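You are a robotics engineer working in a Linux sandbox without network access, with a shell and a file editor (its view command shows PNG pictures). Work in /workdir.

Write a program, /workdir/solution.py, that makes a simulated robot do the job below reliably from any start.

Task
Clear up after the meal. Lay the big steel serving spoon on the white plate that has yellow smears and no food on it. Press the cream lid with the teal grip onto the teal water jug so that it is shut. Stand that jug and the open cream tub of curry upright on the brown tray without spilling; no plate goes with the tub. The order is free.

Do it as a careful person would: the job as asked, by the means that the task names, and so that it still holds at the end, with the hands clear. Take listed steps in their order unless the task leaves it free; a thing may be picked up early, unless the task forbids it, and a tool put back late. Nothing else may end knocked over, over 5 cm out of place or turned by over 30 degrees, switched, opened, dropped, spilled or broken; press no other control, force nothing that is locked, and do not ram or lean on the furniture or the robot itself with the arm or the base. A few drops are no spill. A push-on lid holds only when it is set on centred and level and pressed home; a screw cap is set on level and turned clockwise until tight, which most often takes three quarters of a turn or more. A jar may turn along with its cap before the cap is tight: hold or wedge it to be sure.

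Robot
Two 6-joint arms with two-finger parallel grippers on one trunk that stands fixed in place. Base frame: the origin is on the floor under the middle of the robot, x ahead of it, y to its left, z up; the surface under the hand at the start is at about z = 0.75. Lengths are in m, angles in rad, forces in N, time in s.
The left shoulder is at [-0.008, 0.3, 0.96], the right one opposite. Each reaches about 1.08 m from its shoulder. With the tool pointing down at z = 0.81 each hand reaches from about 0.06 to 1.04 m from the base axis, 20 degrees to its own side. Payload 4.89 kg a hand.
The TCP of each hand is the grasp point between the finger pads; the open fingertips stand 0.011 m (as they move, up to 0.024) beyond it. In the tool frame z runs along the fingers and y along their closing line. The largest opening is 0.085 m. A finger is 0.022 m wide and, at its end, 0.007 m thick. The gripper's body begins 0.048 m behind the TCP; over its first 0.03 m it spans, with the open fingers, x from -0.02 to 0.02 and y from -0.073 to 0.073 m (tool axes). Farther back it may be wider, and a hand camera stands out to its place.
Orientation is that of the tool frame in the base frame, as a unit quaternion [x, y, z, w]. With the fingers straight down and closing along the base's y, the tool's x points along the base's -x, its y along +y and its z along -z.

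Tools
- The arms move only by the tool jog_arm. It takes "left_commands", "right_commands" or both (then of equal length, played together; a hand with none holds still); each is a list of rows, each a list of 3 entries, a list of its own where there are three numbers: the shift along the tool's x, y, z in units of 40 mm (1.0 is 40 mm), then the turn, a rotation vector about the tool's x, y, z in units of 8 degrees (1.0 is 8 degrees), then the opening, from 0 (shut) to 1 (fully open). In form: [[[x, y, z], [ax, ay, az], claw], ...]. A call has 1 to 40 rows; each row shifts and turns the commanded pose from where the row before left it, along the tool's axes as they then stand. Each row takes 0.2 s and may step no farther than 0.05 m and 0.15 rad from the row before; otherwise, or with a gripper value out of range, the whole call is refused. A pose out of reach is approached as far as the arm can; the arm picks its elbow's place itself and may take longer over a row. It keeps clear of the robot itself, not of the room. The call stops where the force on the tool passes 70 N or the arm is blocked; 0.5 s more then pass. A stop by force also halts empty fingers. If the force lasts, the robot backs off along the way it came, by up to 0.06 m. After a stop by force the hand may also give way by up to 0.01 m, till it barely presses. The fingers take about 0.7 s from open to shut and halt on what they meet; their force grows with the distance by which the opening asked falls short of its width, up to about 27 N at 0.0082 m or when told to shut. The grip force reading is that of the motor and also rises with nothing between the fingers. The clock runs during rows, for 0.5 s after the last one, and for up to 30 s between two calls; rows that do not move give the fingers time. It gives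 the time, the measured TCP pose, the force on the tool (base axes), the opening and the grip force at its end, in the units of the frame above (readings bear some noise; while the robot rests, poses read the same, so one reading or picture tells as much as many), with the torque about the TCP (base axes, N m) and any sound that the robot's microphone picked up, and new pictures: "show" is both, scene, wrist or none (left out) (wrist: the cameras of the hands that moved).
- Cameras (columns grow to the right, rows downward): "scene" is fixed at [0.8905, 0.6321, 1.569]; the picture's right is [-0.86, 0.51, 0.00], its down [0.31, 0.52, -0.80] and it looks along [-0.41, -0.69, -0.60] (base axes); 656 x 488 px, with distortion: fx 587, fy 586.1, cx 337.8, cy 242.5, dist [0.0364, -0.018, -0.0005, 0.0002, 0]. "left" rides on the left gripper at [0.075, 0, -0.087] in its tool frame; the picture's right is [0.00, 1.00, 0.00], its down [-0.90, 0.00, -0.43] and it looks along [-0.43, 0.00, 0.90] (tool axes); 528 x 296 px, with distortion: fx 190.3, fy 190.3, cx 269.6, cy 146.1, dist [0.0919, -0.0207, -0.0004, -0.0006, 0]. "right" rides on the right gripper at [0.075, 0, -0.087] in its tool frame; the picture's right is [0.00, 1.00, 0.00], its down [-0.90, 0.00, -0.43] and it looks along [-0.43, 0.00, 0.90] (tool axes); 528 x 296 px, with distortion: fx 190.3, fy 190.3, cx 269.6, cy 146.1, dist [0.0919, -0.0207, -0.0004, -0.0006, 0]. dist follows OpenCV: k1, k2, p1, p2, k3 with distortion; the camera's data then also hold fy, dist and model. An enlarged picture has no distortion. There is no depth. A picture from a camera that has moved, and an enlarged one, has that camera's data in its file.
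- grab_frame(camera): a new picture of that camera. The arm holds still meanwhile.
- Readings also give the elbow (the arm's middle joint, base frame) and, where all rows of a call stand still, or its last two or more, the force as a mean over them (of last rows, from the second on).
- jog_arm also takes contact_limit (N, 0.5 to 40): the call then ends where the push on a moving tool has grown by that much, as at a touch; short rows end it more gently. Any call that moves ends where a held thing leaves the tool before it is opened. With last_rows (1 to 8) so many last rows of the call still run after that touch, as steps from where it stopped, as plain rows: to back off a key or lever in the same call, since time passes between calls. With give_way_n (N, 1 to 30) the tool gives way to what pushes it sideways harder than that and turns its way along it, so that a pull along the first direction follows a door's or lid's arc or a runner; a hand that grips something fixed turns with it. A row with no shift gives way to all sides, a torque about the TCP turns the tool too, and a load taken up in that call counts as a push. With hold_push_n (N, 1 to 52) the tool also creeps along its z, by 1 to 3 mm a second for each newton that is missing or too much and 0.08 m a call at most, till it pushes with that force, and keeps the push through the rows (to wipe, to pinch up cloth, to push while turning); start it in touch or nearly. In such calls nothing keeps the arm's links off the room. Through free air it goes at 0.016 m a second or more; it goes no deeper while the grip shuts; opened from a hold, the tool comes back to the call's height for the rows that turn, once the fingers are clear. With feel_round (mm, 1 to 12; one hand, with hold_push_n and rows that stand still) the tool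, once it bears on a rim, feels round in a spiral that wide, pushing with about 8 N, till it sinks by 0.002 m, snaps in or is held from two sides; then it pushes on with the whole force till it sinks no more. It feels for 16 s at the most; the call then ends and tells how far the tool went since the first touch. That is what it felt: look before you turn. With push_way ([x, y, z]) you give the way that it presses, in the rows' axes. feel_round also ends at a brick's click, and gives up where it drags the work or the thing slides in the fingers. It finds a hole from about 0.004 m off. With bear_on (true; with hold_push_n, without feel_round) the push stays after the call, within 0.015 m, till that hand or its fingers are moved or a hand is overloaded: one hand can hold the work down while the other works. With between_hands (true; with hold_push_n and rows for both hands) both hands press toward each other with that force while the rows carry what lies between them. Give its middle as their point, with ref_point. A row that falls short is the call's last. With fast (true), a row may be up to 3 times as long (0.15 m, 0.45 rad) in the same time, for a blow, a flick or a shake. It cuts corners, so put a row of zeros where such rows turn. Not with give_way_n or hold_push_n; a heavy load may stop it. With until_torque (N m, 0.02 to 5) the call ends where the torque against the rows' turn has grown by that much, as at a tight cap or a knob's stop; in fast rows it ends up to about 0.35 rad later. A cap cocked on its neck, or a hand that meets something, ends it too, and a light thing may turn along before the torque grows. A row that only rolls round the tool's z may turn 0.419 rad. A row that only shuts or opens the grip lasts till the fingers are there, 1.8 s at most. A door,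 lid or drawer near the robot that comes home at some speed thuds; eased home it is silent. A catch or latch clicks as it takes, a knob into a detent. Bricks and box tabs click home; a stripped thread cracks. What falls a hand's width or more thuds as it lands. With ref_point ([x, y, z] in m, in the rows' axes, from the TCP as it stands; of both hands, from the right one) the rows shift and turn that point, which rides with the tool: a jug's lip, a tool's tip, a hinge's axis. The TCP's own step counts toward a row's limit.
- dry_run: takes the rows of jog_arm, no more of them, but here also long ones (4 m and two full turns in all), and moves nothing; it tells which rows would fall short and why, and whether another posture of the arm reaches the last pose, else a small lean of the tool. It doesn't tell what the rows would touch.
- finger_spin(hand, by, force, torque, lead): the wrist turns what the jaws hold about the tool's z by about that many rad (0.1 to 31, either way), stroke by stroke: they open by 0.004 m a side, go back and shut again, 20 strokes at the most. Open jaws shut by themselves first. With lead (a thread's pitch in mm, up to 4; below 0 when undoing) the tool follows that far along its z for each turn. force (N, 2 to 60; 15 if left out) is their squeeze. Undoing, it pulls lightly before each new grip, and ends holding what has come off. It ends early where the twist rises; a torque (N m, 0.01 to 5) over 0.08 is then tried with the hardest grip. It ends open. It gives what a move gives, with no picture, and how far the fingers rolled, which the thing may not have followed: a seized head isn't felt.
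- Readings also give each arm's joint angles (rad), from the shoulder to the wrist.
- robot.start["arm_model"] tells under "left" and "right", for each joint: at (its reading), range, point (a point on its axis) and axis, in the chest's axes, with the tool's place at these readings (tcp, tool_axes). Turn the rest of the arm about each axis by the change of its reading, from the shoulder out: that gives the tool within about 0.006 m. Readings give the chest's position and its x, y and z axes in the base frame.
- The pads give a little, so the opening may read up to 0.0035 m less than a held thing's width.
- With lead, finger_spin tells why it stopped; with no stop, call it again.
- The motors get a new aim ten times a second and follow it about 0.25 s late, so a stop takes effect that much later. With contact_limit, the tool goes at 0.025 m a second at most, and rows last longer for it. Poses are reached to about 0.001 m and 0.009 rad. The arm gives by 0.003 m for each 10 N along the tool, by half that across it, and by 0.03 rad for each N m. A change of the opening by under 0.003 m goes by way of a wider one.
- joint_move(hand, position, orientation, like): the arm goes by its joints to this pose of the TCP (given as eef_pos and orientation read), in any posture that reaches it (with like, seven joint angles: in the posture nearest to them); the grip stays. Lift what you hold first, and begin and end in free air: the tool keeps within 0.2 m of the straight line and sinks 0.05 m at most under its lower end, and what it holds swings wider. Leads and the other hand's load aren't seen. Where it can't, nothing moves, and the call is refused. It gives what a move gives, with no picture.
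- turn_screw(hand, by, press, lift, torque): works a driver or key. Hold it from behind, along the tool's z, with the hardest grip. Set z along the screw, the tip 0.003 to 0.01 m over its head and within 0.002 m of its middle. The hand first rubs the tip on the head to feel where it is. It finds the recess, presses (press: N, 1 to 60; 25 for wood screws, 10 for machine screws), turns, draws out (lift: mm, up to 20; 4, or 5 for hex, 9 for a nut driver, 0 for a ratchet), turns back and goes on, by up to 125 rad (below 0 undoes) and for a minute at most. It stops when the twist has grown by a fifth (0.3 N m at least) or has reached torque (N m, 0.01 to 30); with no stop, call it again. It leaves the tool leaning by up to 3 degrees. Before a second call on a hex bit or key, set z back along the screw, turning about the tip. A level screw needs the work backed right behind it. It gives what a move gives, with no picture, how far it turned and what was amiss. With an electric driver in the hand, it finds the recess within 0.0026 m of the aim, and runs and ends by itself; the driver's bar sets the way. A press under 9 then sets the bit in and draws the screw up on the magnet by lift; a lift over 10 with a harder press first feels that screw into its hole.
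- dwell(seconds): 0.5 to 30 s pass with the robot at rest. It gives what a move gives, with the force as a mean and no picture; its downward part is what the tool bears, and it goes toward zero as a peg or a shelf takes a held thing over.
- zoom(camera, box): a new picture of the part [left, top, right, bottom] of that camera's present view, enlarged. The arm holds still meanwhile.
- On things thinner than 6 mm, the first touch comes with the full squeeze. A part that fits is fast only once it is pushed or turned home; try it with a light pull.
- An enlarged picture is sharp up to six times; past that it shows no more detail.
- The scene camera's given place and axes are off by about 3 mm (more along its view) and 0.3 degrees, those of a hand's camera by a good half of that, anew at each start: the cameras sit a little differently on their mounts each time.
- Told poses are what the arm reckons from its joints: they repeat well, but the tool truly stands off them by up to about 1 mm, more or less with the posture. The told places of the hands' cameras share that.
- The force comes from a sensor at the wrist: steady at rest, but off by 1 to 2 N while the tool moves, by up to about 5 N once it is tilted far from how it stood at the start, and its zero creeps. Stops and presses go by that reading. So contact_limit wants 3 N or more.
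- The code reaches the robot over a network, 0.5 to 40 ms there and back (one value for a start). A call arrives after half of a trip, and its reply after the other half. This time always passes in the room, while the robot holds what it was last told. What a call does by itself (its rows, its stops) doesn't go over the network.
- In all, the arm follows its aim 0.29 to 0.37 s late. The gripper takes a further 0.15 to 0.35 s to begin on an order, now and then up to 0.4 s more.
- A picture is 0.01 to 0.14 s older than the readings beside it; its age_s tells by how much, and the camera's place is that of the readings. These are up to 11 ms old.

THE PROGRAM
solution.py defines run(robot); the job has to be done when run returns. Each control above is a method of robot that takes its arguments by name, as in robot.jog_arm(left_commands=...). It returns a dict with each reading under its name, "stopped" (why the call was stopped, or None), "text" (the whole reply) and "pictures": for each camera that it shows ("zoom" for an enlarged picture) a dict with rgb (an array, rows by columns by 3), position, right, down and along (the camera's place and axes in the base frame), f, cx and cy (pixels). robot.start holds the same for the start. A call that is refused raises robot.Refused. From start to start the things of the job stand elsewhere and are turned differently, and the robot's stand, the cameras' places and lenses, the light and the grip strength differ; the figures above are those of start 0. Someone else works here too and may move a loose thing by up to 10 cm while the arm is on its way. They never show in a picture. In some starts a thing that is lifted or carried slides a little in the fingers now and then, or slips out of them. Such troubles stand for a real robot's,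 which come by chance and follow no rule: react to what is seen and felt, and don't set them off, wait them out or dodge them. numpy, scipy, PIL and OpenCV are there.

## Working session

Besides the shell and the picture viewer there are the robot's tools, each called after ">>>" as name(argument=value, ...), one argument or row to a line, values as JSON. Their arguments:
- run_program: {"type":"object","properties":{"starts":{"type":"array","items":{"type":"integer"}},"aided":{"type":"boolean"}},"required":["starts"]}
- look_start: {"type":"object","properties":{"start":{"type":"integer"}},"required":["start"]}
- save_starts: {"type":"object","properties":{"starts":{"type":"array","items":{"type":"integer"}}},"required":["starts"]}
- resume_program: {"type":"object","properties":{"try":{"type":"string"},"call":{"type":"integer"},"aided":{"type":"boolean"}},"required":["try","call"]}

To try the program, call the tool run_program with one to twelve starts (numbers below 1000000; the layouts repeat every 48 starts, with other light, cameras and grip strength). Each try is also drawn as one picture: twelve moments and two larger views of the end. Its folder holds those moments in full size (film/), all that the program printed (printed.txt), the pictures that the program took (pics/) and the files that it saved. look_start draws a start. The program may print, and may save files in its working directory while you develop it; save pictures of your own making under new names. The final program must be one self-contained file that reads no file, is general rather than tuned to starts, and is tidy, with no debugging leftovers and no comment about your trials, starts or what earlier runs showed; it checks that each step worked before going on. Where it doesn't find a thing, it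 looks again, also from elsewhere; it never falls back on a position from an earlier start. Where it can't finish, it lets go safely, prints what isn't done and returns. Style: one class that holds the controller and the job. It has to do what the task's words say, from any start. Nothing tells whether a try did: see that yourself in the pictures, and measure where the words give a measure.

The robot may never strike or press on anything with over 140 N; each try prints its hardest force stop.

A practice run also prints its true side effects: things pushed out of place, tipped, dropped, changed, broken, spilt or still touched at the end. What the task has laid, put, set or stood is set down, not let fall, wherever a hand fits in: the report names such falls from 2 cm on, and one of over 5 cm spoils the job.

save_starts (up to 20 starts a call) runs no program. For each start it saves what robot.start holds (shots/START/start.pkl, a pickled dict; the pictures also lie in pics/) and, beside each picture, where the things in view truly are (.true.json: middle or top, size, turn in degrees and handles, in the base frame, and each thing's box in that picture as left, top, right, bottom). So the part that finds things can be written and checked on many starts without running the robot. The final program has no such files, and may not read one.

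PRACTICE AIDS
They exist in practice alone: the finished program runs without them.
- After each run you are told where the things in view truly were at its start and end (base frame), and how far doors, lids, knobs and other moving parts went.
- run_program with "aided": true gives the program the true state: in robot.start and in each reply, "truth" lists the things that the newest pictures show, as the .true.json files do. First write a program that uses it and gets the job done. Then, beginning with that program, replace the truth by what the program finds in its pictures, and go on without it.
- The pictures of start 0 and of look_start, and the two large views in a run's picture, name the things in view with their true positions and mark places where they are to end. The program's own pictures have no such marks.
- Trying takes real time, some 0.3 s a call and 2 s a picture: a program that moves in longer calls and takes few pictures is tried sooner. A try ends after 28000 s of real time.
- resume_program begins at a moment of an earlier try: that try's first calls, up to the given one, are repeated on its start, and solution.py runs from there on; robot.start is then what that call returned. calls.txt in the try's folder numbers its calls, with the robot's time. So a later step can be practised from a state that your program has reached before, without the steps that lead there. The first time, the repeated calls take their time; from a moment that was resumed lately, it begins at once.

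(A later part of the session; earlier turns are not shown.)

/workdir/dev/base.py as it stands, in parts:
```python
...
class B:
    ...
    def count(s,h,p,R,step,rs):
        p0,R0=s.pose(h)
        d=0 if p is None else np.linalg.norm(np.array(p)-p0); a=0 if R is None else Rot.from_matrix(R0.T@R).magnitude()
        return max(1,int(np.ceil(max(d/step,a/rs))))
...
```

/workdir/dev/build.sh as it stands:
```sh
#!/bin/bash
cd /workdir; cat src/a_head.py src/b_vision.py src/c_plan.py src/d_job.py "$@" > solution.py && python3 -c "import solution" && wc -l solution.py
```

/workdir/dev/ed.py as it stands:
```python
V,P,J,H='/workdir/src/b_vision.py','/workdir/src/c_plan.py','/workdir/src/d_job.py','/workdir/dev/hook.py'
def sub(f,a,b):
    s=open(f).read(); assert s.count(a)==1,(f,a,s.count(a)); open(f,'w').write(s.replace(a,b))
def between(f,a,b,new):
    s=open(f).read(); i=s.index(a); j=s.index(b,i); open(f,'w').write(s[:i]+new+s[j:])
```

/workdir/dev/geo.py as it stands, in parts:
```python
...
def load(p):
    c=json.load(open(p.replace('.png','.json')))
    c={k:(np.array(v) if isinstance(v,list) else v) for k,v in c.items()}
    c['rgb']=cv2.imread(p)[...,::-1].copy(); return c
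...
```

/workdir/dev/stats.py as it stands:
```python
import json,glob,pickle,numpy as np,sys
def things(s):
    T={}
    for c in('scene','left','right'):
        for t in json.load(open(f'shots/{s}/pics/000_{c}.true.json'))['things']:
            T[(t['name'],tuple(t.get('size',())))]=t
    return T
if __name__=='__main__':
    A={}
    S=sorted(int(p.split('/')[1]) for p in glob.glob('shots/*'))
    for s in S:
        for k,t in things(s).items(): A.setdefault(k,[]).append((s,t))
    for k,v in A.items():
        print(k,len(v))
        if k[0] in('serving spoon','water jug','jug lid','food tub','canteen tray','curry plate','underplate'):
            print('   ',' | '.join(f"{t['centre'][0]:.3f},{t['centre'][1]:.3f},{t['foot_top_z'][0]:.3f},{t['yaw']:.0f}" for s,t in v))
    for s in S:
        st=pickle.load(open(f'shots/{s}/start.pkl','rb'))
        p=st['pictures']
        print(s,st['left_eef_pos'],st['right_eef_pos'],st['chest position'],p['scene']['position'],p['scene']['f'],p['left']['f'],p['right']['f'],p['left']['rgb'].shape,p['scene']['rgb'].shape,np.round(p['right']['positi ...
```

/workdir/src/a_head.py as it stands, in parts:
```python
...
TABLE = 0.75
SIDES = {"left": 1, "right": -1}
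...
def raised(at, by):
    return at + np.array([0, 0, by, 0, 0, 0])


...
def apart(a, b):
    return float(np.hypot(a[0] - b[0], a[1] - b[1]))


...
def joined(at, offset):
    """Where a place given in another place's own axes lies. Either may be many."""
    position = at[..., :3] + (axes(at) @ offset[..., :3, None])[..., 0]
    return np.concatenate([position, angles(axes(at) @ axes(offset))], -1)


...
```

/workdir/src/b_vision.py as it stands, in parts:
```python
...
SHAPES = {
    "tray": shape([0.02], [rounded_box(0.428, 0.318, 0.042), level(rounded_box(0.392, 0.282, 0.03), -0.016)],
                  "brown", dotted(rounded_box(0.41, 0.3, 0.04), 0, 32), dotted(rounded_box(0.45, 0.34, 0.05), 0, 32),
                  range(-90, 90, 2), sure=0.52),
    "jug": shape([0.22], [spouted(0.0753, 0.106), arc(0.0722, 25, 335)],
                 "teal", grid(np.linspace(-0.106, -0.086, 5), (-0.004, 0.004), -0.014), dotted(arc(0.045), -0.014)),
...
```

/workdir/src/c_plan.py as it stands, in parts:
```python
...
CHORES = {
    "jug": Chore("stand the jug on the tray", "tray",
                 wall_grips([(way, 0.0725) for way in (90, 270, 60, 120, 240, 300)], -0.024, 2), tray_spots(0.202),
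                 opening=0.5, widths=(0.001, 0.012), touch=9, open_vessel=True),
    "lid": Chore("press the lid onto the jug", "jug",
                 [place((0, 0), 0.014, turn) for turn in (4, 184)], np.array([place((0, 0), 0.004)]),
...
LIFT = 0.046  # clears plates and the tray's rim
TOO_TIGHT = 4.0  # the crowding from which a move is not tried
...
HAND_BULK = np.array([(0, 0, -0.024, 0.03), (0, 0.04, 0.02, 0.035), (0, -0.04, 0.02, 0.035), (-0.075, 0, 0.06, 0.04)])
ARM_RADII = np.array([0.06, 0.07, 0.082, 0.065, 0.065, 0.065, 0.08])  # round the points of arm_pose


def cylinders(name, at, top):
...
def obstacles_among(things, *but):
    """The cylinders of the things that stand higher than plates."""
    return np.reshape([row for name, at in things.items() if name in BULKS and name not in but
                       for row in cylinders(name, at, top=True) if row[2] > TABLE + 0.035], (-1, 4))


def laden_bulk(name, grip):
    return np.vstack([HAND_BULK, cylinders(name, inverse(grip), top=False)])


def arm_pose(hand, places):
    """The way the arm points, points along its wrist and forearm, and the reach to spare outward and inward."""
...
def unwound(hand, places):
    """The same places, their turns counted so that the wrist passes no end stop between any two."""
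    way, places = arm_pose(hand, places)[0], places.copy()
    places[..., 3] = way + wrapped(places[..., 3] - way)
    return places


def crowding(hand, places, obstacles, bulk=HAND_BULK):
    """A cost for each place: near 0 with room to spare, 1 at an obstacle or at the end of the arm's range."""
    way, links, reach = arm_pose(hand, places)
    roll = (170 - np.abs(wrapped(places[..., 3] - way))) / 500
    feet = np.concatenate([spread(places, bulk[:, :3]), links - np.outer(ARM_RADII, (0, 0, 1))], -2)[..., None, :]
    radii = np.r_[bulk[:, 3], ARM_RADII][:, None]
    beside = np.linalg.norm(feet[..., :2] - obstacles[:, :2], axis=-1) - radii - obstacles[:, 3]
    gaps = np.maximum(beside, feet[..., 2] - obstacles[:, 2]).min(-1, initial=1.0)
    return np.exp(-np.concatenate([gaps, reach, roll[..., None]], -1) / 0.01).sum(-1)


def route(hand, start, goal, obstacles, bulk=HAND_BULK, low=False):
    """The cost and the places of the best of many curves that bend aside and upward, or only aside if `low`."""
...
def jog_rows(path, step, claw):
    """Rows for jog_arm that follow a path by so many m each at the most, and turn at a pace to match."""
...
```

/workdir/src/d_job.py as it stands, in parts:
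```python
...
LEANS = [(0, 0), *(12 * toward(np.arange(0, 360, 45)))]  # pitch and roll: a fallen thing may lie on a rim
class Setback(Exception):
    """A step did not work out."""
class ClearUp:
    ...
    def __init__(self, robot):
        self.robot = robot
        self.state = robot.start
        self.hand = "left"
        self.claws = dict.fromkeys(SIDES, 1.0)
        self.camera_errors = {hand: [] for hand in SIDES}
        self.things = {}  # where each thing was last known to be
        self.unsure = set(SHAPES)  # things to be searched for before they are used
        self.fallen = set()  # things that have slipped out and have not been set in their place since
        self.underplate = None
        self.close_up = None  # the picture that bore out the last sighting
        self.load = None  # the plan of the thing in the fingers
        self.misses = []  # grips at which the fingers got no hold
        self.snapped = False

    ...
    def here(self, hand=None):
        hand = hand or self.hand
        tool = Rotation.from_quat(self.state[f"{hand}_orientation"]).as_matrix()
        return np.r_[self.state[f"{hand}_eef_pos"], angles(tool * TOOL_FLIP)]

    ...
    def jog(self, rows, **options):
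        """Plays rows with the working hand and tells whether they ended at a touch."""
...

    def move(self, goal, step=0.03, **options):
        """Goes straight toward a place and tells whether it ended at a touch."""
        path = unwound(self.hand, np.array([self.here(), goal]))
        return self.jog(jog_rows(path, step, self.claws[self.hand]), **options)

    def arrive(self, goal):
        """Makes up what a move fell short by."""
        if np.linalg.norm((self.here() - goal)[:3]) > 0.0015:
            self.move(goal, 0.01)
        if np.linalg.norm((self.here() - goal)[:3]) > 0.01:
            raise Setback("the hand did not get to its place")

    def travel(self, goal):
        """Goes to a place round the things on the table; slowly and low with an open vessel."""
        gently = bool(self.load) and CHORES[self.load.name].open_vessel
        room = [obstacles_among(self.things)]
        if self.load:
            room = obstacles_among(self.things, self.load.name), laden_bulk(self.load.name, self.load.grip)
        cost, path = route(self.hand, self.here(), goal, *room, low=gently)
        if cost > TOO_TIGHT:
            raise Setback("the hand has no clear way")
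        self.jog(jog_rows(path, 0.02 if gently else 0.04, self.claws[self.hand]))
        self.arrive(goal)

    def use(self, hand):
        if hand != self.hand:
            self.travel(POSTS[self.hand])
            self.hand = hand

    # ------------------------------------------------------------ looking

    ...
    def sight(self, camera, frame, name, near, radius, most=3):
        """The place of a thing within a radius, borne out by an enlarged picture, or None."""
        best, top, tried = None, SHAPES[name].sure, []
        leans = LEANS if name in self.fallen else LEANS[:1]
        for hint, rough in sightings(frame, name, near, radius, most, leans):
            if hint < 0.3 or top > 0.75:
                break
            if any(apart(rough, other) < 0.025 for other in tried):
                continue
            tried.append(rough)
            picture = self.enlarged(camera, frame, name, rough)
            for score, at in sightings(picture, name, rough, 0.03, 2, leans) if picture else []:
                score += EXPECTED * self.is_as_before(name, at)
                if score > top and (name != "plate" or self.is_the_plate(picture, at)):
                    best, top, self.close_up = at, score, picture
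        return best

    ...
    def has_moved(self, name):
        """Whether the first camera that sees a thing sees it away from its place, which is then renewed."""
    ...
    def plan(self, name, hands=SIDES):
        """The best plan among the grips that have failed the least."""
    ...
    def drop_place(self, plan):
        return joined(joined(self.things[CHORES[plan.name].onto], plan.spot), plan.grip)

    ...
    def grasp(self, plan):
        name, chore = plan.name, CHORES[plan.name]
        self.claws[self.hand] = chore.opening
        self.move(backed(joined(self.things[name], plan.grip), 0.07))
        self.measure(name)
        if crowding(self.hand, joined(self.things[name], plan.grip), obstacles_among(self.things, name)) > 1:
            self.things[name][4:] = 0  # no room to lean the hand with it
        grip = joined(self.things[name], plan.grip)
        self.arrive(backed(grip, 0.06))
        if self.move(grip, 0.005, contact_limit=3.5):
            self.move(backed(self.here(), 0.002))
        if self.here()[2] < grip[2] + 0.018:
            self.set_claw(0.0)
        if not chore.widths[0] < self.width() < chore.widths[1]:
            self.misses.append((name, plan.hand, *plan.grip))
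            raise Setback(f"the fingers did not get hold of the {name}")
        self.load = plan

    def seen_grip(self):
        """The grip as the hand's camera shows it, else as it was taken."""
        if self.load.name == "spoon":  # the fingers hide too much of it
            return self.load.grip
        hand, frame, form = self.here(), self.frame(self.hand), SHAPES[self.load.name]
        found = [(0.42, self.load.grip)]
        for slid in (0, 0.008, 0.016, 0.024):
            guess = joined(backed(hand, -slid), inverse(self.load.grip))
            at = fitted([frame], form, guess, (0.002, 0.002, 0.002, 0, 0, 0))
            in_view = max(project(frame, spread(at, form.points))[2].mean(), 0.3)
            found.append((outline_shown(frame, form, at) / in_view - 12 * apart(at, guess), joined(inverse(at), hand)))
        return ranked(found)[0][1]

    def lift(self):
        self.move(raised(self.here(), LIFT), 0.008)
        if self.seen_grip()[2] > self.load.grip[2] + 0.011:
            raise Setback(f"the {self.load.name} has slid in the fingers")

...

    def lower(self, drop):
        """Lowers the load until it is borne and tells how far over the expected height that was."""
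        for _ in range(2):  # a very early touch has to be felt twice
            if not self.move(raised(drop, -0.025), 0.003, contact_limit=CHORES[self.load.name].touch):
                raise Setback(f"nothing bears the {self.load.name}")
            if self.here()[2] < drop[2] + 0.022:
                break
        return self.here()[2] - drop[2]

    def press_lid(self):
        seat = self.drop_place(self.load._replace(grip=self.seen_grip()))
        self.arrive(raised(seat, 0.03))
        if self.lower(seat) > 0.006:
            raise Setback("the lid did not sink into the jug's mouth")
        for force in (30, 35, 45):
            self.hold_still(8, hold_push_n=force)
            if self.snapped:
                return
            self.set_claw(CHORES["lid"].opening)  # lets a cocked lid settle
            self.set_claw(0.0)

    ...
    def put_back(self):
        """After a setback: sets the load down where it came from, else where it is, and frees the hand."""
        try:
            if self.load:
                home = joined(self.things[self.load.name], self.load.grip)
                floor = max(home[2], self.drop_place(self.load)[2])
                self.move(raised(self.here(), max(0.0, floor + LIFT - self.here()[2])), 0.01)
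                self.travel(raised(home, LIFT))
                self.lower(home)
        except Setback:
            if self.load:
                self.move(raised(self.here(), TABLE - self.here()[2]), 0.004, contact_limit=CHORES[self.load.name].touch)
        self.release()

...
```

```bash
cd /workdir/dev && python3 - <<'E'
from ed import *
sub(P,'''  # round the points of arm_pose
''','''  # round the points of arm_pose
WAITING_ARM = np.array([0.18, 0.33, 1.45, 0.065])  # the cylinder of the left upper arm while its hand waits
''')
sub(P,'''    way, links, reach = arm_pose(hand, places)
    roll''','''    way, links, reach = arm_pose(hand, places)
    obstacles = np.vstack([obstacles, WAITING_ARM * (1, -SIDES[hand], 1, 1)])
    roll''')
sub(P,'.min(-1, initial=1.0)','.min(-1)')
sub(J,'''        self.misses = []  # grips at which the fingers got no hold
''','''        self.hoist = LIFT  # how high the hand goes for its load to hang clear
        self.misses = []  # grips at which the fingers got no hold
        self.regrips = []  # things that were set back because they slid as they were lifted
''')
between(J,'    def move(self, goal','    def arrive','''    def move(self, path, step=0.03, **options):
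        """Goes straight to a place, or through many, and tells whether it ended at a touch."""
        path = unwound(self.hand, np.vstack([self.here(), path]))
        return self.jog(jog_rows(path, step, self.claws[self.hand]), **options)

''')
between(J,'    def travel(self, goal','    def use(','''    def travel(self, goal):
        """Goes to a place round the things on the table; with an open vessel slowly, low and in short legs."""
        gently = bool(self.load) and CHORES[self.load.name].open_vessel
        room = [obstacles_among(self.things)]
        if self.load:
            room = obstacles_among(self.things, self.load.name), laden_bulk(self.load.name, self.load.grip)
        cost, path = route(self.hand, self.here(), goal, *room, low=gently)
        if cost > TOO_TIGHT:
            raise Setback("the hand has no clear way")
        if gently:
            for leg in np.array_split(np.arange(1, len(path)), 1 + int(apart(path[0], goal) / 0.08)):
                path[:, 2] += self.make_up_slide()
                self.move(path[leg], 0.02)
        else:
            self.move(path[1:], 0.04)
        self.arrive(path[-1])

''')
sub(J,'leans = LEANS if name in self.fallen else LEANS[:1]','leans = LEANS if name in self.fallen and name != "spoon" else LEANS[:1]')
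sub(J,'''        if crowding(self.hand, joined(self.things[name], plan.grip), obstacles_among(self.things, name)) > 1:
            self.things[name][4:] = 0  # no room to lean the hand with it
        grip = joined(self.things[name], plan.grip)
''','''        grips = joined(self.things[name] * [(1, 1, 1, 1, 1, 1), (1, 1, 1, 1, 0, 0)], plan.grip)
        leaning, upright = crowding(self.hand, grips, obstacles_among(self.things, name))
        grip = grips[0] if leaning < upright + 0.7 else grips[1]
''')
between(J,'    def seen_grip(self):','        for slid in','''    def seen_grip(self, unseen_slide=0.0):
        """The grip as the hand's camera shows it. A load that it does not make out counts as slid by so much."""
        hand, frame, form = self.here(), self.frame(self.hand), SHAPES[self.load.name]
        found = [(0.42, raised(self.load.grip, unseen_slide))]
''')
between(J,'    def lift(self):','    def lower(','''    def slide(self):
        """How far the load has slid down in the fingers. They hide too much of the spoon to tell."""
        return 0.0 if self.load.name == "spoon" else self.seen_grip(0.035)[2] - self.load.grip[2]

    def make_up_slide(self):
        """Rises if the load has come to hang too low, and tells by how much."""
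        rise = LIFT + self.slide() - 0.008 - self.hoist
        if rise < 0.004:
            return 0.0
        self.hoist += rise
        self.move(raised(self.here(), rise), 0.008)
        return rise

    def lift(self):
        self.hoist = LIFT
        self.move(raised(self.here(), LIFT), 0.008)
        if self.regrips.count(self.load.name) < 2 and self.slide() > 0.011:
            self.regrips.append(self.load.name)
            raise Setback(f"the {self.load.name} has slid in the fingers")

    def carry(self):
        """Brings the load over its spot and follows a goal that has been moved."""
        onto = CHORES[self.load.name].onto
        self.travel(raised(self.drop_place(self.load), self.hoist))
        if onto != "jug" and self.has_moved(onto):  # the lid hides the jug, so its seat is felt
            self.travel(raised(self.drop_place(self.load), self.hoist))

''')
sub(J,'''        if self.lower(seat) > 0.006:
''','''        if self.lower(seat) > 0.006:
            if "lid" in self.fallen:  # it hangs askew and settles when it is let go
                return
''')
sub(J,'''                floor = max(home[2], self.drop_place(self.load)[2])
                self.move(raised(self.here(), max(0.0, floor + LIFT - self.here()[2])), 0.01)
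                self.travel(raised(home, LIFT))
''','''                if apart(home, self.here()) > 0.01:
                    floor = max(home[2], self.drop_place(self.load)[2])
                    self.move(raised(self.here(), max(0.0, floor + self.hoist - self.here()[2])), 0.01)
                    self.travel(raised(home, self.hoist))
''')
sub(J,'''                self.move(raised(self.here(), TABLE - self.here()[2]), 0.004, contact_limit=CHORES[self.load.name].touch)
''','''                below = raised(self.here(), TABLE - self.here()[2])
                self.move(below, 0.004, contact_limit=CHORES[self.load.name].touch)
''')
E
cd .. && sed -n '/def put_back/,/the job/p' src/d_job.py; dev/build.sh dev/hook.py; cat dev/tplan2.py | head -40
```

```text
    def put_back(self):
        """After a setback: sets the load down where it came from, else where it is, and frees the hand."""
        try:
            if self.load:
                home = joined(self.things[self.load.name], self.load.grip)
                if apart(home, self.here()) > 0.01:
                    floor = max(home[2], self.drop_place(self.load)[2])
                    self.move(raised(self.here(), max(0.0, floor + self.hoist - self.here()[2])), 0.01)
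                    self.travel(raised(home, self.hoist))
                self.lower(home)
        except Setback:
            if self.load:
                below = raised(self.here(), TABLE - self.here()[2])
                self.move(below, 0.004, contact_limit=CHORES[self.load.name].touch)
        self.release()

    # ------------------------------------------------------------ the job
1034 solution.py
import sys,pickle,time; sys.path.insert(0,'dev'); sys.path.insert(0,'.')
import solution as S, numpy as np
from stats import things
class R: pass
import itertools
for SH,tr in itertools.product([(0,0),(.05,0),(.05,.1),(0,.1)],[(.46,.16,-16),(.46,.26,16),(.6,.16,16),(.6,.26,16),(.6,.16,-16)]):
    s=0
    r=R(); r.start=pickle.load(open(f'shots/{s}/start.pkl','rb')); j=S.ClearUp(r)
    S._T.clear(); S._T.update({(a,b if np.isscalar(b) else (b+(0,))[0]):t for (a,b),t in things(s).items()})
    j.things={n:S._true(n) for n in S.SHAPES if S._true(n) is not None}
    sh=j.things['tub'][:2]-[.749,-.345]
    j.things.setdefault('lid',S.place(np.array([.47,-.09])+sh,.766,-90)); j.things.setdefault('plate',S.place(np.array([.296,-.217])+sh,.777,0)); j.things['plate'][3]=0
    j.things.setdefault('jug',S.place(np.array([.468,-.31])+sh,.968,28)); j.things.setdefault('other jug',S.place(np.array([.551,-.47])+sh,.993,0))
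    for n in j.things: j.things[n][:2]+=SH
    j.things['tray']=S.place(np.array(tr[:2])+SH*np.array([.7,.9]),.77,tr[2])
    j.things['tray'][3]=S.wrapped(2*j.things['tray'][3])/2
    out=[];t0=time.time()
    for n in S.CHORES:
        p=j.plan(n); out.append(f'{n[0]} {p.hand[0]} {p.cost:.2f} g={p.grip[0]*1e3 if n=="spoon" else S.bearing(p.grip):.0f}/{p.grip[3]:.0f} x={S.joined(j.things[S.CHORES[n].onto],p.spot)[0]:.2f}')
        if p.cost>.7:
            ob,bulk=S.obstacles_among(j.things,n),S.laden_bulk(n,p.grip); a,b=S.joined(j.things[n],p.grip),j.drop_place(p)
            c,path=S.route(p.hand,S.raised(a,S.LIFT),S.raised(b,S.LIFT),ob,bulk,S.CHORES[n].open_vessel)
            for nm,pl,bk in(('a',a[None],S.HAND_BULK),('b',b[None],S.HAND_BULK),('hov',S.backed(np.array([a,b]),S.HOVER),S.HAND_BULK),('path',path,bulk)):
                way,links,reach=S.arm_pose(p.hand,pl); roll=(170-np.abs(S.wrapped(pl[...,3]-way)))/500
                feet=np.concatenate([S.spread(pl,bk[:,:3]),links-np.outer(S.ARM_RADII,(0,0,1))],-2)[...,None,:]; radii=np.r_[bk[:,3],S.ARM_RADII][:,None]
                g=np.maximum(np.linalg.norm(feet[...,:2]-ob[:,:2],axis=-1)-radii-ob[:,3],feet[...,2]-ob[:,2])
                i=np.unravel_index(g.argmin(),g.shape)
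                if g.min()<.02 and not(n=='lid' and nm=='b'): out[-1]+=f' [{nm} gap {g.min():.3f} k{i[0]} part{i[1]} r{ob[i[2],3]}]'
                if reach.min()<.025: out[-1]+=f' [{nm} reach {reach.min():.3f}]'
                if roll.min()<.025: out[-1]+=f' [{nm} roll {roll.min()*500:.0f}]'
        j.things[n]=S.joined(j.things[S.CHORES[n].onto],p.spot)
    print(SH,j.things['tray'][:2],' | '.join(out),round(time.time()-t0,1))
```

```bash
cd /workdir && timeout 500 python3 dev/tplan2.py | sed 's/ \[[^]]*\]//g' | cut -c1-170
```

```text
(0, 0) j l 2.37 g=90/0 x=0.35 | l r 0.33 g=0/4 x=0.35 | s r 1.09 g=-5/180 x=0.30 | t r 0.57 g=90/0 x=0.55 6.2
(0, 0) j l 2.48 g=90/0 x=0.35 | l l 0.34 g=0/4 x=0.35 | s r 1.09 g=-5/180 x=0.30 | t r 0.64 g=90/180 x=0.57 6.4
(0, 0) j l 2.41 g=90/0 x=0.49 | l r 0.34 g=0/4 x=0.49 | s r 1.09 g=-5/180 x=0.30 | t r 0.60 g=90/180 x=0.71 5.3
(0, 0) j l 2.50 g=90/0 x=0.49 | l l 0.38 g=0/4 x=0.49 | s r 1.09 g=-5/180 x=0.30 | t r 0.63 g=90/180 x=0.71 5.8
(0, 0) j l 2.40 g=90/0 x=0.49 | l r 0.35 g=0/4 x=0.49 | s r 1.09 g=-5/180 x=0.30 | t r 0.58 g=90/180 x=0.69 4.7
(0.05, 0) j r 3.11 g=90/0 x=0.38 | l r 0.33 g=0/4 x=0.38 | s r 1.23 g=-5/180 x=0.35 | t r 1.16 g=0/90 x=0.60 2.8
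(0.05, 0) j l 3.18 g=90/0 x=0.38 | l l 0.35 g=0/4 x=0.38 | s r 1.23 g=-5/180 x=0.35 | t r 1.18 g=0/90 x=0.61 2.7
(0.05, 0) j r 3.22 g=90/0 x=0.52 | l r 0.43 g=0/4 x=0.52 | s r 1.23 g=-5/180 x=0.35 | t r 1.17 g=0/90 x=0.75 2.6
(0.05, 0) j l 3.29 g=90/0 x=0.52 | l l 0.39 g=0/4 x=0.52 | s r 1.23 g=-5/180 x=0.35 | t r 1.26 g=0/90 x=0.75 2.7
(0.05, 0) j r 3.14 g=90/0 x=0.52 | l r 0.37 g=0/4 x=0.52 | s r 1.23 g=-5/180 x=0.35 | t r 1.16 g=0/90 x=0.72 2.8
(0.05, 0.1) j l 1.36 g=90/0 x=0.38 | l r 0.34 g=0/4 x=0.38 | s l 0.38 g=-5/180 x=0.35 | t l 0.25 g=180/270 x=0.58 5.4
(0.05, 0.1) j l 1.32 g=90/0 x=0.38 | l l 0.35 g=0/4 x=0.38 | s l 0.30 g=-5/180 x=0.35 | t l 0.27 g=180/270 x=0.61 6.0
(0.05, 0.1) j l 1.81 g=90/0 x=0.74 | l l 0.35 g=0/4 x=0.74 | s l 0.53 g=-30/180 x=0.35 | t l 0.54 g=180/270 x=0.52 5.1
(0.05, 0.1) j l 1.33 g=90/0 x=0.75 | l l 0.35 g=0/4 x=0.75 | s l 0.31 g=-5/180 x=0.35 | t l 0.27 g=180/270 x=0.52 5.6
(0.05, 0.1) j l 1.92 g=90/0 x=0.75 | l l 0.34 g=0/4 x=0.75 | s l 0.78 g=-30/180 x=0.35 | t l 0.41 g=180/270 x=0.53 4.5
(0, 0.1) j l 1.23 g=90/0 x=0.35 | l r 0.37 g=0/4 x=0.35 | s l 0.26 g=-5/180 x=0.30 | t l 0.22 g=180/270 x=0.55 5.1
(0, 0.1) j l 1.22 g=90/0 x=0.35 | l l 0.34 g=0/4 x=0.35 | s l 0.20 g=-5/180 x=0.30 | t l 0.26 g=180/90 x=0.57 5.3
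(0, 0.1) j l 1.67 g=90/0 x=0.70 | l l 0.35 g=0/4 x=0.70 | s l 0.40 g=-30/180 x=0.30 | t l 0.53 g=180/270 x=0.49 4.9
(0, 0.1) j l 1.23 g=90/0 x=0.71 | l l 0.35 g=0/4 x=0.71 | s l 0.21 g=-5/180 x=0.30 | t l 0.27 g=180/270 x=0.49 5.2
(0, 0.1) j l 1.72 g=90/0 x=0.71 | l l 0.34 g=0/4 x=0.71 | s l 0.64 g=-30/180 x=0.30 | t l 0.35 g=180/270 x=0.50 4.5
```

>>> run_program(
  starts=[101,13,144,145,146,147,148,149],
  aided=true,
)

```text
start 101: the program ran to its end; ended at 209 s after 157 calls; force stops 0; side effects: none; picture: runs/019_start101/film.png
truly, at the start (base frame, m): serving spoon middle [0.717, -0.057, 0.78], turned -125.0 degrees; curry plate middle [0.296, -0.117, 0.764], turned -50.0 degrees; water jug middle [0.46, -0.214, 0.859], turned 28.0 degrees; canteen tray middle [0.498, 0.342, 0.761], turned -179.0 degrees; food tub middle [0.749, -0.245, 0.788], turned -52.0 degrees; jug lid middle [0.551, -0.37, 0.997], turned 2.0 degrees; water jug middle [0.529, -0.371, 0.869], turned 2.0 degrees; potato piece middle [0.726, -0.247, 0.777], turned -128.0 degrees; chicken piece middle [0.756, -0.266, 0.776], turned -28.0 degrees; chicken piece middle [0.758, -0.228, 0.777], turned -50.0 degrees; underplate middle [0.752, -0.241, 0.764], turned -70.0 degrees; chicken scrap middle [0.651, -0.059, 0.767], turned -70.0 degrees; bread plate middle [0.675, -0.055, 0.764], turned -80.0 degrees; chicken bone middle [0.645, -0.039, 0.766], turned -142.0 degrees; chicken scrap middle [0.672, -0.045, 0.765], turned -105.0 degrees; chicken scrap middle [0.63, -0.032, 0.765], turned -117.0 degrees
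truly, at the end (base frame, m): serving spoon middle [0.306, -0.129, 0.777], turned -48.0 degrees; curry plate middle [0.296, -0.117, 0.764], turned -50.0 degrees; water jug middle [0.386, 0.37, 0.863], turned 35.0 degrees; canteen tray middle [0.498, 0.342, 0.761], turned -179.0 degrees; food tub middle [0.603, 0.302, 0.787], turned 121.0 degrees; jug lid middle [0.407, 0.384, 0.974], turned 34.0 degrees; jug lid middle [0.551, -0.37, 0.997], turned 2.0 degrees
All done.
t 208.6

start 13: the program ran to its end; ended at 220 s after 155 calls; force stops 0; side effects: none; picture: runs/019_start13/film.png
truly, at the start (base frame, m): serving spoon middle [0.767, -0.107, 0.78], turned -125.0 degrees; curry plate middle [0.346, -0.167, 0.764], turned -50.0 degrees; water jug middle [0.51, -0.264, 0.859], turned 28.0 degrees; canteen tray middle [0.632, 0.223, 0.761], turned 179.0 degrees; food tub middle [0.799, -0.295, 0.788], turned -52.0 degrees; jug lid middle [0.601, -0.42, 0.997], turned 2.0 degrees; water jug middle [0.579, -0.421, 0.869], turned 2.0 degrees
truly, at the end (base frame, m): serving spoon middle [0.361, -0.18, 0.776], turned -39.0 degrees; curry plate middle [0.346, -0.167, 0.764], turned -50.0 degrees; water jug middle [0.705, 0.268, 0.863], turned 38.0 degrees; canteen tray middle [0.632, 0.223, 0.761], turned 179.0 degrees; food tub middle [0.533, 0.268, 0.787], turned -32.0 degrees; jug lid middle [0.601, -0.42, 0.997], turned 2.0 degrees
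All done.
t 219.7

start 144: the program ran to its end; ended at 276 s after 188 calls; force stops 0; side effects: none; picture: runs/019_start144/film.png
truly, at the start (base frame, m): serving spoon middle [0.717, -0.157, 0.78], turned -125.0 degrees; curry plate middle [0.296, -0.217, 0.764], turned -50.0 degrees; water jug middle [0.46, -0.314, 0.859], turned 28.0 degrees; canteen tray middle [0.514, 0.174, 0.761], turned 179.0 degrees; food tub middle [0.749, -0.345, 0.788], turned -52.0 degrees; jug lid middle [0.551, -0.47, 0.997], turned 2.0 degrees; jug lid middle [0.47, -0.106, 0.764], turned -90.0 degrees; water jug middle [0.529, -0.471, 0.869], turned 2.0 degrees; toothpick holder middle [0.279, -0.061, 0.764], turned -46.0 degrees; chicken scrap middle [0.63, -0.132, 0.765], turned -117.0 degrees; chicken bone middle [0.645, -0.139, 0.766], turned -142.0 degrees; holder cap middle [0.255, -0.084, 0.764], turned -49.0 degrees; chicken scrap middle [0.651, -0.159, 0.767], turned -70.0 degrees; chicken scrap middle [0.672, -0.145, 0.765], turned -105.0 degrees; flatbread piece middle [0.665, -0.142, 0.758]; bread plate middle [0.675, -0.155, 0.764], turned -80.0 degrees
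truly, at the end (base frame, m): serving spoon middle [0.308, -0.225, 0.777], turned -43.0 degrees; curry plate middle [0.296, -0.217, 0.764], turned -50.0 degrees; water jug middle [0.404, 0.176, 0.863], turned 30.0 degrees; canteen tray middle [0.514, 0.174, 0.761], turned 179.0 degrees; food tub middle [0.619, 0.142, 0.787], turned -135.0 degrees; jug lid middle [0.551, -0.47, 0.997], turned 2.0 degrees
Setback: the lid slipped out of the fingers.
Setback: the spoon slipped out of the fingers.
All done.
t 276.2

start 145: the program ran to its end; ended at 242 s after 180 calls; force stops 0; side effects: none; picture: runs/019_start145/film.png
truly, at the start (base frame, m): serving spoon middle [0.767, -0.107, 0.78], turned -125.0 degrees; curry plate middle [0.346, -0.167, 0.764], turned -50.0 degrees; water jug middle [0.51, -0.264, 0.859], turned 28.0 degrees; canteen tray middle [0.558, 0.251, 0.761], turned -178.0 degrees; food tub middle [0.799, -0.295, 0.788], turned -52.0 degrees; jug lid middle [0.601, -0.42, 0.997], turned 2.0 degrees; water jug middle [0.579, -0.421, 0.869], turned 2.0 degrees; jug lid middle [0.52, -0.056, 0.764], turned -90.0 degrees; chicken scrap middle [0.68, -0.082, 0.765], turned -117.0 degrees; chicken bone middle [0.695, -0.089, 0.766], turned -142.0 degrees; chicken scrap middle [0.701, -0.109, 0.767], turned -70.0 degrees; toothpick holder middle [0.329, -0.011, 0.764], turned -46.0 degrees; chicken scrap middle [0.722, -0.095, 0.765], turned -105.0 degrees; flatbread piece middle [0.715, -0.092, 0.758]; bread plate middle [0.725, -0.105, 0.764], turned -80.0 degrees; potato piece middle [0.776, -0.297, 0.777], turned -128.0 degrees
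truly, at the end (base frame, m): serving spoon middle [0.356, -0.174, 0.777], turned -47.0 degrees; curry plate middle [0.346, -0.167, 0.764], turned -50.0 degrees; water jug middle [0.453, 0.183, 0.863], turned 32.0 degrees; canteen tray middle [0.558, 0.251, 0.761], turned -178.0 degrees; food tub middle [0.664, 0.222, 0.787], turned -73.0 degrees; jug lid middle [0.601, -0.42, 0.997], turned 2.0 degrees
Setback: the lid has slid in the fingers.
All done.
t 242.4

start 146: the program ran to its end; ended at 244 s after 167 calls; force stops 0; side effects: none; picture: runs/019_start146/film.png
truly, at the start (base frame, m): serving spoon middle [0.717, -0.107, 0.78], turned -125.0 degrees; curry plate middle [0.296, -0.167, 0.764], turned -50.0 degrees; water jug middle [0.46, -0.264, 0.859], turned 28.0 degrees; canteen tray middle [0.519, 0.223, 0.761], turned 178.0 degrees; food tub middle [0.749, -0.295, 0.788], turned -52.0 degrees; jug lid middle [0.551, -0.42, 0.997], turned 2.0 degrees; water jug middle [0.529, -0.421, 0.869], turned 2.0 degrees; jug lid middle [0.47, -0.056, 0.764], turned -90.0 degrees; yoghurt plate middle [0.296, -0.355, 0.764], turned -15.0 degrees; chicken scrap middle [0.63, -0.082, 0.765], turned -117.0 degrees; chicken bone middle [0.645, -0.089, 0.766], turned -142.0 degrees
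truly, at the end (base frame, m): serving spoon middle [0.313, -0.183, 0.775], turned -43.0 degrees; curry plate middle [0.296, -0.167, 0.764], turned -50.0 degrees; water jug middle [0.408, 0.227, 0.863], turned 28.0 degrees; canteen tray middle [0.519, 0.223, 0.761], turned 178.0 degrees; food tub middle [0.622, 0.182, 0.787], turned 117.0 degrees; jug lid middle [0.551, -0.42, 0.997], turned 2.0 degrees
Setback: the jug has slid in the fingers.
All done.
t 243.7

start 147: the program ran to its end; ended at 222 s after 154 calls; force stops 0; side effects: none; picture: runs/019_start147/film.png
truly, at the start (base frame, m): serving spoon middle [0.717, -0.107, 0.78], turned -125.0 degrees; curry plate middle [0.296, -0.167, 0.764], turned -50.0 degrees; water jug middle [0.46, -0.264, 0.859], turned 28.0 degrees; canteen tray middle [0.568, 0.219, 0.761], turned 0.0 degrees; food tub middle [0.749, -0.295, 0.788], turned -52.0 degrees; jug lid middle [0.551, -0.42, 0.997], turned 2.0 degrees; water jug middle [0.529, -0.421, 0.869], turned 2.0 degrees
truly, at the end (base frame, m): serving spoon middle [0.308, -0.178, 0.776], turned -43.0 degrees; curry plate middle [0.296, -0.167, 0.764], turned -50.0 degrees; water jug middle [0.457, 0.217, 0.863], turned 31.0 degrees; canteen tray middle [0.568, 0.219, 0.761], turned 0.0 degrees; food tub middle [0.673, 0.183, 0.787], turned 120.0 degrees; jug lid middle [0.551, -0.42, 0.997], turned 2.0 degrees
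All done.
t 222.5

start 148: the program ran to its end; ended at 230 s after 170 calls; force stops 0; side effects: none; picture: runs/019_start148/film.png
truly, at the start (base frame, m): serving spoon middle [0.717, -0.157, 0.78], turned -125.0 degrees; curry plate middle [0.296, -0.217, 0.764], turned -50.0 degrees; water jug middle [0.46, -0.314, 0.859], turned 28.0 degrees; canteen tray middle [0.472, 0.201, 0.761], turned -11.0 degrees; food tub middle [0.749, -0.345, 0.788], turned -52.0 degrees; jug lid middle [0.551, -0.47, 0.997], turned 2.0 degrees; water jug middle [0.529, -0.471, 0.869], turned 2.0 degrees; jug lid middle [0.47, -0.106, 0.764], turned -90.0 degrees; chicken scrap middle [0.63, -0.132, 0.765], turned -117.0 degrees; chicken bone middle [0.645, -0.139, 0.766], turned -142.0 degrees; yoghurt plate middle [0.296, -0.405, 0.764], turned -15.0 degrees; chicken scrap middle [0.672, -0.145, 0.765], turned -105.0 degrees
truly, at the end (base frame, m): serving spoon middle [0.307, -0.232, 0.776], turned -51.0 degrees; curry plate middle [0.296, -0.217, 0.764], turned -50.0 degrees; water jug middle [0.364, 0.218, 0.863], turned 21.0 degrees; canteen tray middle [0.472, 0.201, 0.761], turned -11.0 degrees; food tub middle [0.569, 0.145, 0.787], turned -56.0 degrees; jug lid middle [0.551, -0.47, 0.997], turned 2.0 degrees
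Setback: the tub has slid in the fingers.
All done.
t 229.7

start 149: the program ran to its end; ended at 210 s after 158 calls; force stops 0; side effects: none; picture: runs/019_start149/film.png
truly, at the start (base frame, m): serving spoon middle [0.717, -0.057, 0.78], turned -125.0 degrees; curry plate middle [0.296, -0.117, 0.764], turned -50.0 degrees; water jug middle [0.46, -0.214, 0.859], turned 28.0 degrees; canteen tray middle [0.498, 0.342, 0.761], turned -179.0 degrees; food tub middle [0.749, -0.245, 0.788], turned -52.0 degrees; jug lid middle [0.551, -0.37, 0.997], turned 2.0 degrees; water jug middle [0.529, -0.371, 0.869], turned 2.0 degrees; yoghurt plate middle [0.296, -0.305, 0.764], turned -15.0 degrees; potato piece middle [0.727, -0.247, 0.777], turned -128.0 degrees; chicken piece middle [0.756, -0.266, 0.776], turned -28.0 degrees
truly, at the end (base frame, m): serving spoon middle [0.304, -0.126, 0.777], turned -47.0 degrees; curry plate middle [0.296, -0.117, 0.764], turned -50.0 degrees; water jug middle [0.385, 0.373, 0.863], turned 32.0 degrees; canteen tray middle [0.498, 0.342, 0.761], turned -179.0 degrees; food tub middle [0.601, 0.302, 0.787], turned 121.0 degrees; jug lid middle [0.406, 0.386, 0.974], turned 31.0 degrees; jug lid middle [0.551, -0.37, 0.997], turned 2.0 degrees
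All done.
t 209.7
```

```bash
cd /workdir && python3 dev/summ.py 019 | cut -c1-170; cat > dev/slides.py <<'E'
import glob,re,sys
for f in sorted(glob.glob(f'runs/{sys.argv[1]}*/log.txt')):
    do=ph=''; seq=[]; out=[]
    for l in open(f).read().split('\n')+['DO end']:
        w=l.split()
        if l[:1].isupper():
            if w[0]=='DO':
                if seq and (do in('jug','tub') or any(abs(z)>8 for p,z,t in seq)): out.append(do+' '+' '.join(f'{-z:.0f}'+(f'/{t}' if t>2 else '') for p,z,t in seq))
                do=w[1]; seq=[]
            ph=w[0]
        m=re.match(r'\s+held \[(.*)\] tilt (\d+)',l)
        if m: seq.append((ph,float(m[1].split()[2]),int(m[2])))
    print(f.split('/')[1][9:],' | '.join(out))
E
python3 dev/slides.py 019
```

```text
019_start101
   SEARCH jug tray
   SEARCH lid jug
   SEARCH spoon plate
   SEARCH tub tray
019_start13
   SEARCH jug tray
   RELEASE jug MOVED ('water jug', 0.229) [0.717, 0.245, 0.875] 37.0 -> [0.713, 0.254, 0.872] 38.0 10
   RELEASE jug MOVED ('water jug', 0.229) [0.713, 0.254, 0.872] 38.0 -> [0.705, 0.268, 0.863] 38.0 0
   SEARCH lid jug
   SEARCH spoon plate
   SEARCH tub tray
   GRASP tub MOVED ('food tub', 0.136) [0.799, -0.295, 0.788] -52.0 -> [0.802, -0.298, 0.788] -51.0 0
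019_start144
   SEARCH jug tray
   SEARCH lid jug
   lid heard: thud
   SETBACK the lid slipped out of the fingers
   SEARCH lid jug
   SEARCH spoon plate
   SETBACK the spoon slipped out of the fingers
   SEARCH spoon plate
   SEARCH tub tray
     -> has_moved True
019_start145
   SEARCH jug tray
     -> has_moved True
   SEARCH lid jug
   SETBACK the lid has slid in the fingers
   SEARCH lid jug
   SEARCH spoon plate
   SEARCH tub tray
     -> has_moved True
019_start146
   SEARCH jug tray
   SETBACK the jug has slid in the fingers
   SEARCH jug tray
   SEARCH lid jug
   SEARCH spoon plate
   SEARCH tub tray
019_start147
   SEARCH jug tray
   SEARCH lid jug
   SEARCH spoon plate
   SEARCH tub tray
019_start148
   SEARCH jug tray
   SEARCH lid jug
   SEARCH spoon plate
   SEARCH tub tray
   SETBACK the tub has slid in the fingers
   SEARCH tub tray
019_start149
   SEARCH jug tray
   SEARCH lid jug
   SEARCH spoon plate
   SEARCH tub tray
('jug', 'DO') 19 low [0.84 0.9  0.9  0.9 ] med 0.92 false [] err [1.2 2.5 2.2 2. ]
('jug', 'RELEASE') 8 low [0.91 0.92 0.93 0.93] med 0.94 false [] err [0.9 0.8 1.4 1.5]
('jug', 'REVIEW') 13 low [0.42 0.44 0.46 0.5 ] med 0.58 false [0.37 0.43] err [ 2.2  7.1  2.  85.7]
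('jug', 'SEARCH') 8 low [0.63 0.92 0.92 0.93] med 0.93 false [0.2  0.29] err [1.3 1.9 2.  1.7]
('lid', 'DO') 9 low [0.75 0.77 0.79 0.8 ] med 0.86 false [] err [2.3 1.5 1.9 0.7]
('lid', 'RELEASE') 8 low [0.81 0.88 0.89 0.92] med 0.92 false [] err [0.9 1.5 3.5 0.7]
('lid', 'REVIEW') 8 low [0.64 0.83 0.84 0.87] med 0.88 false [0.15] err [2.5 2.4 1.  0.7]
('lid', 'SEARCH') 8 low [0.98 0.99 0.99 0.99] med 0.99 false [] err [ 2.3   2.2   0.77 90.16]
('lid lean', 'DO') 2 low [0.97 0.99] med 0.98 false [] err [ 1.2  1.2 25.3  0.4]
('other jug', 'SEARCH') 8 low [0.93 0.95 0.97 0.97] med 0.98 false [] err [2.1 6.4 0.  0. ]
('plate', 'HAS_MOVED') 16 low [0.61 0.67 0.67 0.67] med 0.78 false [0.24] err [2.8 2.2 3.1 0. ]
('plate', 'REVIEW') 8 low [0.81 0.83 0.84 0.84] med 0.84 false [] err [2.6 2.8 0.  0. ]
('plate', 'SEARCH') 8 low [0.89 0.89 0.89 0.9 ] med 0.91 false [0.82] err [1.7 2.8 0.  0. ]
('spoon', 'DO') 9 low [0.65 0.66 0.68 0.73] med 0.73 false [] err [2.3 1.8 5.3 0.7]
('spoon', 'RELEASE') 8 low [0.69 0.71 0.75 0.75] med 0.76 false [] err [2.2 0.8 4.6 0.4]
('spoon', 'REVIEW') 8 low [0.82 0.83 0.84 0.84] med 0.84 false [] err [ 3.1  2.4 12.   0.6]
('spoon', 'SEARCH') 8 low [0.62 0.65 0.76 0.79] med 0.8 false [0.53 0.71] err [14.6  8.  16.   1. ]
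('tray', 'HAS_MOVED') 34 low [0.3  0.38 0.39 0.43] med 0.61 false [0.43 0.58] err [ 7.5 10.5  0.   0.6]
('tray', 'REVIEW') 8 low [0.6  0.62 0.62 0.63] med 0.64 false [0.35 0.48] err [3.2 7.6 0.  0.6]
('tray', 'SEARCH') 8 low [0.8  0.83 0.83 0.85] med 0.86 false [] err [ 6.7 10.1  0.   0.8]
('tub', 'DO') 9 low [0.92 0.93 0.94 0.95] med 0.95 false [] err [1.8 3.7 1.7 0.6]
('tub', 'RELEASE') 8 low [0.99 0.99 0.99 0.99] med 1.0 false [] err [2.  3.8 2.3 0.5]
('tub', 'REVIEW') 8 low [0.97 0.98 0.99 0.99] med 1.0 false [] err [5.7 5.8 0.  0.5]
('tub', 'SEARCH') 8 low [0.89 0.92 0.94 0.94] med 0.95 false [] err [4.2 4.4 1.  1.1]
('jug', 'measure') 9 [0.73 0.76 0.78 0.78] [1.19 0.72 1.02]
('jug', 'seen_grip') 67 [0.34 0.36 0.37 0.39] [ 6.17 29.3  57.06]
('lid', 'measure') 10 [0.69 0.7  0.7  0.71] [ 2.24  1.42 23.86]
('lid', 'seen_grip') 18 [0.58 0.59 0.59 0.6 ] [ 1.64  1.42 23.07]
('spoon', 'measure') 9 [0.6  0.62 0.63 0.63] [2.18 1.69 3.61]
('tub', 'measure') 9 [0.8  0.81 0.83 0.86] [1.87 2.85 2.06]
('tub', 'seen_grip') 60 [0.48 0.55 0.55 0.57] [9.61 5.87 4.83]
{'cost jug': (1.1, 3.8), 'lower jug': (-0.2, 64.6), 'cost lid': (0.3, 3.0), 'lower lid': (0.2, 15.8), 'cost spoon': (0.2, 2.1), 'lower spoon': (0.2, 11.7), 'cost tub': (0
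101 jug 1 2 1 1 2 1 9 8 8 8 | tub 4 4 11 11 12 10 12 9
13 jug -0 -1 34 34 63/12 60/11 59/10 62/12 70/14 73/15 72/15 | lid -1 9 9 8 | tub 5 4 9 9 9 9 8 9 14 12
144 jug 1 2 1 1 1 1 1 1 1 | lid 5 259/11 | lid 23/11 24 24 21 | spoon 49/3 | spoon 8/3 8/5 7 | tub 2 3 2 2 2 3 2 2
145 jug -1 -1 5 6 6 7 6 6 6 | lid 19 18 | tub 4 4 5 4 5 5 5 5 4 3
146 jug 45/5 33 | jug 0 -0 -0 0 1 0 1 4 3 | tub 3 3 3 4 3 4 2
147 jug 2 2 1 1 1 0 1 2 1 | tub 3 3 3 3 4 3 1
148 jug 1 1 2 1 1 2 2 1 1 | tub 15 15 | tub 4 4 4 4 4 4 4 4 2
149 jug -0 -0 0 0 1 0 1 1 1 -0 | tub 4 4 4 4 4 4 5 2
```

```bash
cd /workdir && grep -B8 -A3 "has_moved True" runs/019_start145/log.txt | cut -c1-170 | head -40; echo; sed -n '/^LIFT/,/^DO lid/p' runs/019_start13/log.txt | grep -v "see " | head -44 | cut -c1-150
```

```text
     held [ 1.36   0.334 -6.47   0.951] tilt 1
HAS_MOVED tray
    see tray r=0.13 0.32T[-1.3,-1.2,-0.0,-0.7,0.0] 0.28F[0.5,0.2] 0.13F[0.61,0.27] 
    see tray zoom 0.30T[5.2,2.6,-0.0,0.6,0.0] 
    see tray r=0.13 0.71T[6.5,-10.2,-0.0,0.5,0.0] 0.44F[0.62,0.3] 0.38F[0.5,0.29] 
    see tray zoom 0.58F[0.56,0.23] 
    see tray zoom 0.38F[0.62,0.29] 
    see tray zoom 0.32F[0.51,0.28] 
  -> has_moved True
    close jug 0.81 [-0.808 -0.329  1.016] seen_grip other 0.4 [ 0.019 -0.141]
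  t=65.6 l n=2  [0.4226, 0.2508, 0.9938] [32.0, 0.2, -2.2] F [0.0, 0.3, -7.8] M [0.48, 0.32, 0.0] w 0.0048 
     held [ 0.651  0.358 -6.066  0.948] tilt 0
--
     held [-1.603  0.666 -4.935  0.312] tilt 1
  t=212.2 r n=1  [0.6867, 0.1359, 0.8558] [16.7, -0.2, 19.0] F [-0.7, 1.0, -1.9] M [-0.34, -0.21, 0.0] w 0.0033 
HAS_MOVED tray
    see tray r=0.13 0.18F[0.69,0.34] 
    see tray r=0.13 0.70T[3.4,3.8,-0.0,-0.3,0.0] 0.47F[0.51,0.2] 0.39F[0.62,0.21] 
    see tray zoom 0.69T[1.6,6.3,-0.0,-0.1,0.0] 
    see tray zoom 0.40F[0.51,0.2] 
    see tray zoom 0.35F[0.62,0.2] 
  -> has_moved True
    close tub 0.71 [1.387 2.578 4.028] seen_grip other 0.46 [0.041 0.246]
  t=215.7 r n=5  [0.6833, 0.1627, 0.8557] [16.6, 0.1, 19.1] F [-0.8, 0.9, -1.9] M [-0.31, -0.19, 0.0] w 0.0033 
     held [-1.586  0.034 -4.039  0.447] tilt 1

LIFT
  t=48.4 l n=6  [0.4859, -0.1941, 0.9889] [26.4, -0.1, -1.9] F [-0.2, -0.2, -8.5] M [0.56, 0.26, 0.0] w 0.0047 
     held [0.034 0.349 0.217 1.625] tilt 0
    close jug 0.83 [ 0.643 -0.125 -0.419] seen_grip other 0.45 [-0.14   0.083]
CARRY
    close jug 0.83 [ 0.555 -0.055 -0.265] seen_grip other 0.46 [-0.14   0.083]
  t=50.5 l n=3  [0.4826, -0.1504, 0.9902] [26.8, -0.2, -2.2] F [0.0, 0.0, -8.5] M [0.56, 0.28, 0.02] w 0.0047 
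     held [-0.103  0.364  0.606  1.181] tilt 0
    close jug 0.83 [ 0.58  -0.536 -0.447] seen_grip other 0.47 [-0.19  -0.165]
  t=52.6 l n=5  [0.511, -0.0565, 0.9936] [26.4, 0.4, -2.1] F [-2.2, -2.4, 1.1] M [0.0, 0.13, -0.13] w 0.0036 
     held [  0.071   0.631 -33.786   7.612] tilt 0
     held [  0.071   0.631 -33.786   7.612] tilt 0
    close jug 0.69 [-0.05   0.876  0.882] seen_grip other 0.33 [ 0.385 -0.147]
  t=55.1 l n=4  [0.5123, -0.0557, 1.0177] [26.8, -0.0, -1.8] F [0.2, 0.1, -8.9] M [0.31, 0.16, 0.02] w 0.0061 
     held [  0.641  24.749 -62.681   8.175] tilt 12
  t=57.0 l n=6  [0.5478, 0.0377, 1.0181] [27.3, 0.0, -2.1] F [-0.3, -0.5, -7.6] M [0.19, 0.19, 0.03] w 0.0055 
     held [  1.412  21.614 -60.485   7.7  ] tilt 11
    close jug 0.34 [  0.02  -18.452  50.129] seen_grip other 0.3 [ 0.041 -0.112]
  t=59.5 l n=6  [0.593, 0.1338, 1.0191] [28.0, -0.4, -2.0] F [-0.2, 0.5, -6.8] M [0.23, 0.13, 0.01] w 0.0055 
     held [  1.479  19.831 -59.458   7.986] tilt 10
    close jug 0.39 [  1.698 -21.172  44.378] seen_grip other 0.37 [-0.446 -0.001]
  t=61.6 l n=5  [0.637, 0.2149, 1.0178] [28.5, 0.1, -1.9] F [-0.5, -0.5, -8.5] M [0.38, 0.11, 0.02] w 0.0061 
     held [  1.022  23.314 -61.898   7.505] tilt 12
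    close jug 0.37 [  3.205 -25.007  49.054] seen_grip other 0.32 [0.118 0.138]
  t=63.5 l n=4  [0.6754, 0.2713, 1.019] [28.4, 0.1, -2.0] F [-0.2, 0.1, -9.0] M [0.28, 0.11, 0.01] w 0.0055 
     held [  1.688  29.897 -69.974   8.614] tilt 14
    close jug 0.36 [  6.165 -29.304  57.065] seen_grip other 0.26 [0.144 0.026]
  t=64.9 l n=2  [0.702, 0.288, 1.0185] [28.9, -0.2, -2.2] F [-0.3, 0.0, -8.3] M [0.22, 0.07, 0.03] w 0.0055 
     held [  1.165  31.574 -72.575   8.146] tilt 15
HAS_MOVED tray
  -> has_moved False
LOWER
  t=67.2 l n=32 {'contact_limit': 9} [0.702, 0.2887, 1.0124] [28.9, -0.1, -2.4] F [-0.5, 0.1, -7.1] M [0.17, 0.08, 0.01] w 0.0055 stopped in row 5 (le
     held [  1.361  31.989 -71.625   8.144] tilt 15
  t=68.4 l n=30 {'contact_limit': 9} [0.7018, 0.2878, 1.0126] [28.9, -0.0, -2.1] F [0.0, 0.6, -7.1] M [0.22, 0.1, 0.04] w 0.0055 stopped in row 3 (lef
  -> lower 0.06460000000000032
RELEASE
  t=69.9 l n=1  [0.7017, 0.2879, 1.0125] [28.9, -0.1, -2.0] F [-0.8, 1.4, -0.2] M [0.05, 0.0, 0.04] w 0.0431 
     MOVED ('water jug', 0.229) [0.717, 0.245, 0.875] 37.0 -> [0.713, 0.254, 0.872] 38.0 10
  t=71.9 l n=6  [0.699, 0.2927, 1.1619] [28.9, -0.1, -2.0] F [-0.1, -0.3, -0.5] M [0.02, 0.01, 0.0] w 0.0428 
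     MOVED ('water jug', 0.229) [0.713, 0.254, 0.872] 38.0 -> [0.705, 0.268, 0.863] 38.0 0
  t=73.4 l n=1  [0.6989, 0.2926, 1.1621] [28.9, 0.0, -2.0] F [-0.4, -0.4, 0.0] M [0.05, -0.05, 0.01] w 0.0851 
HAS_MOVED tray
  -> has_moved False
```

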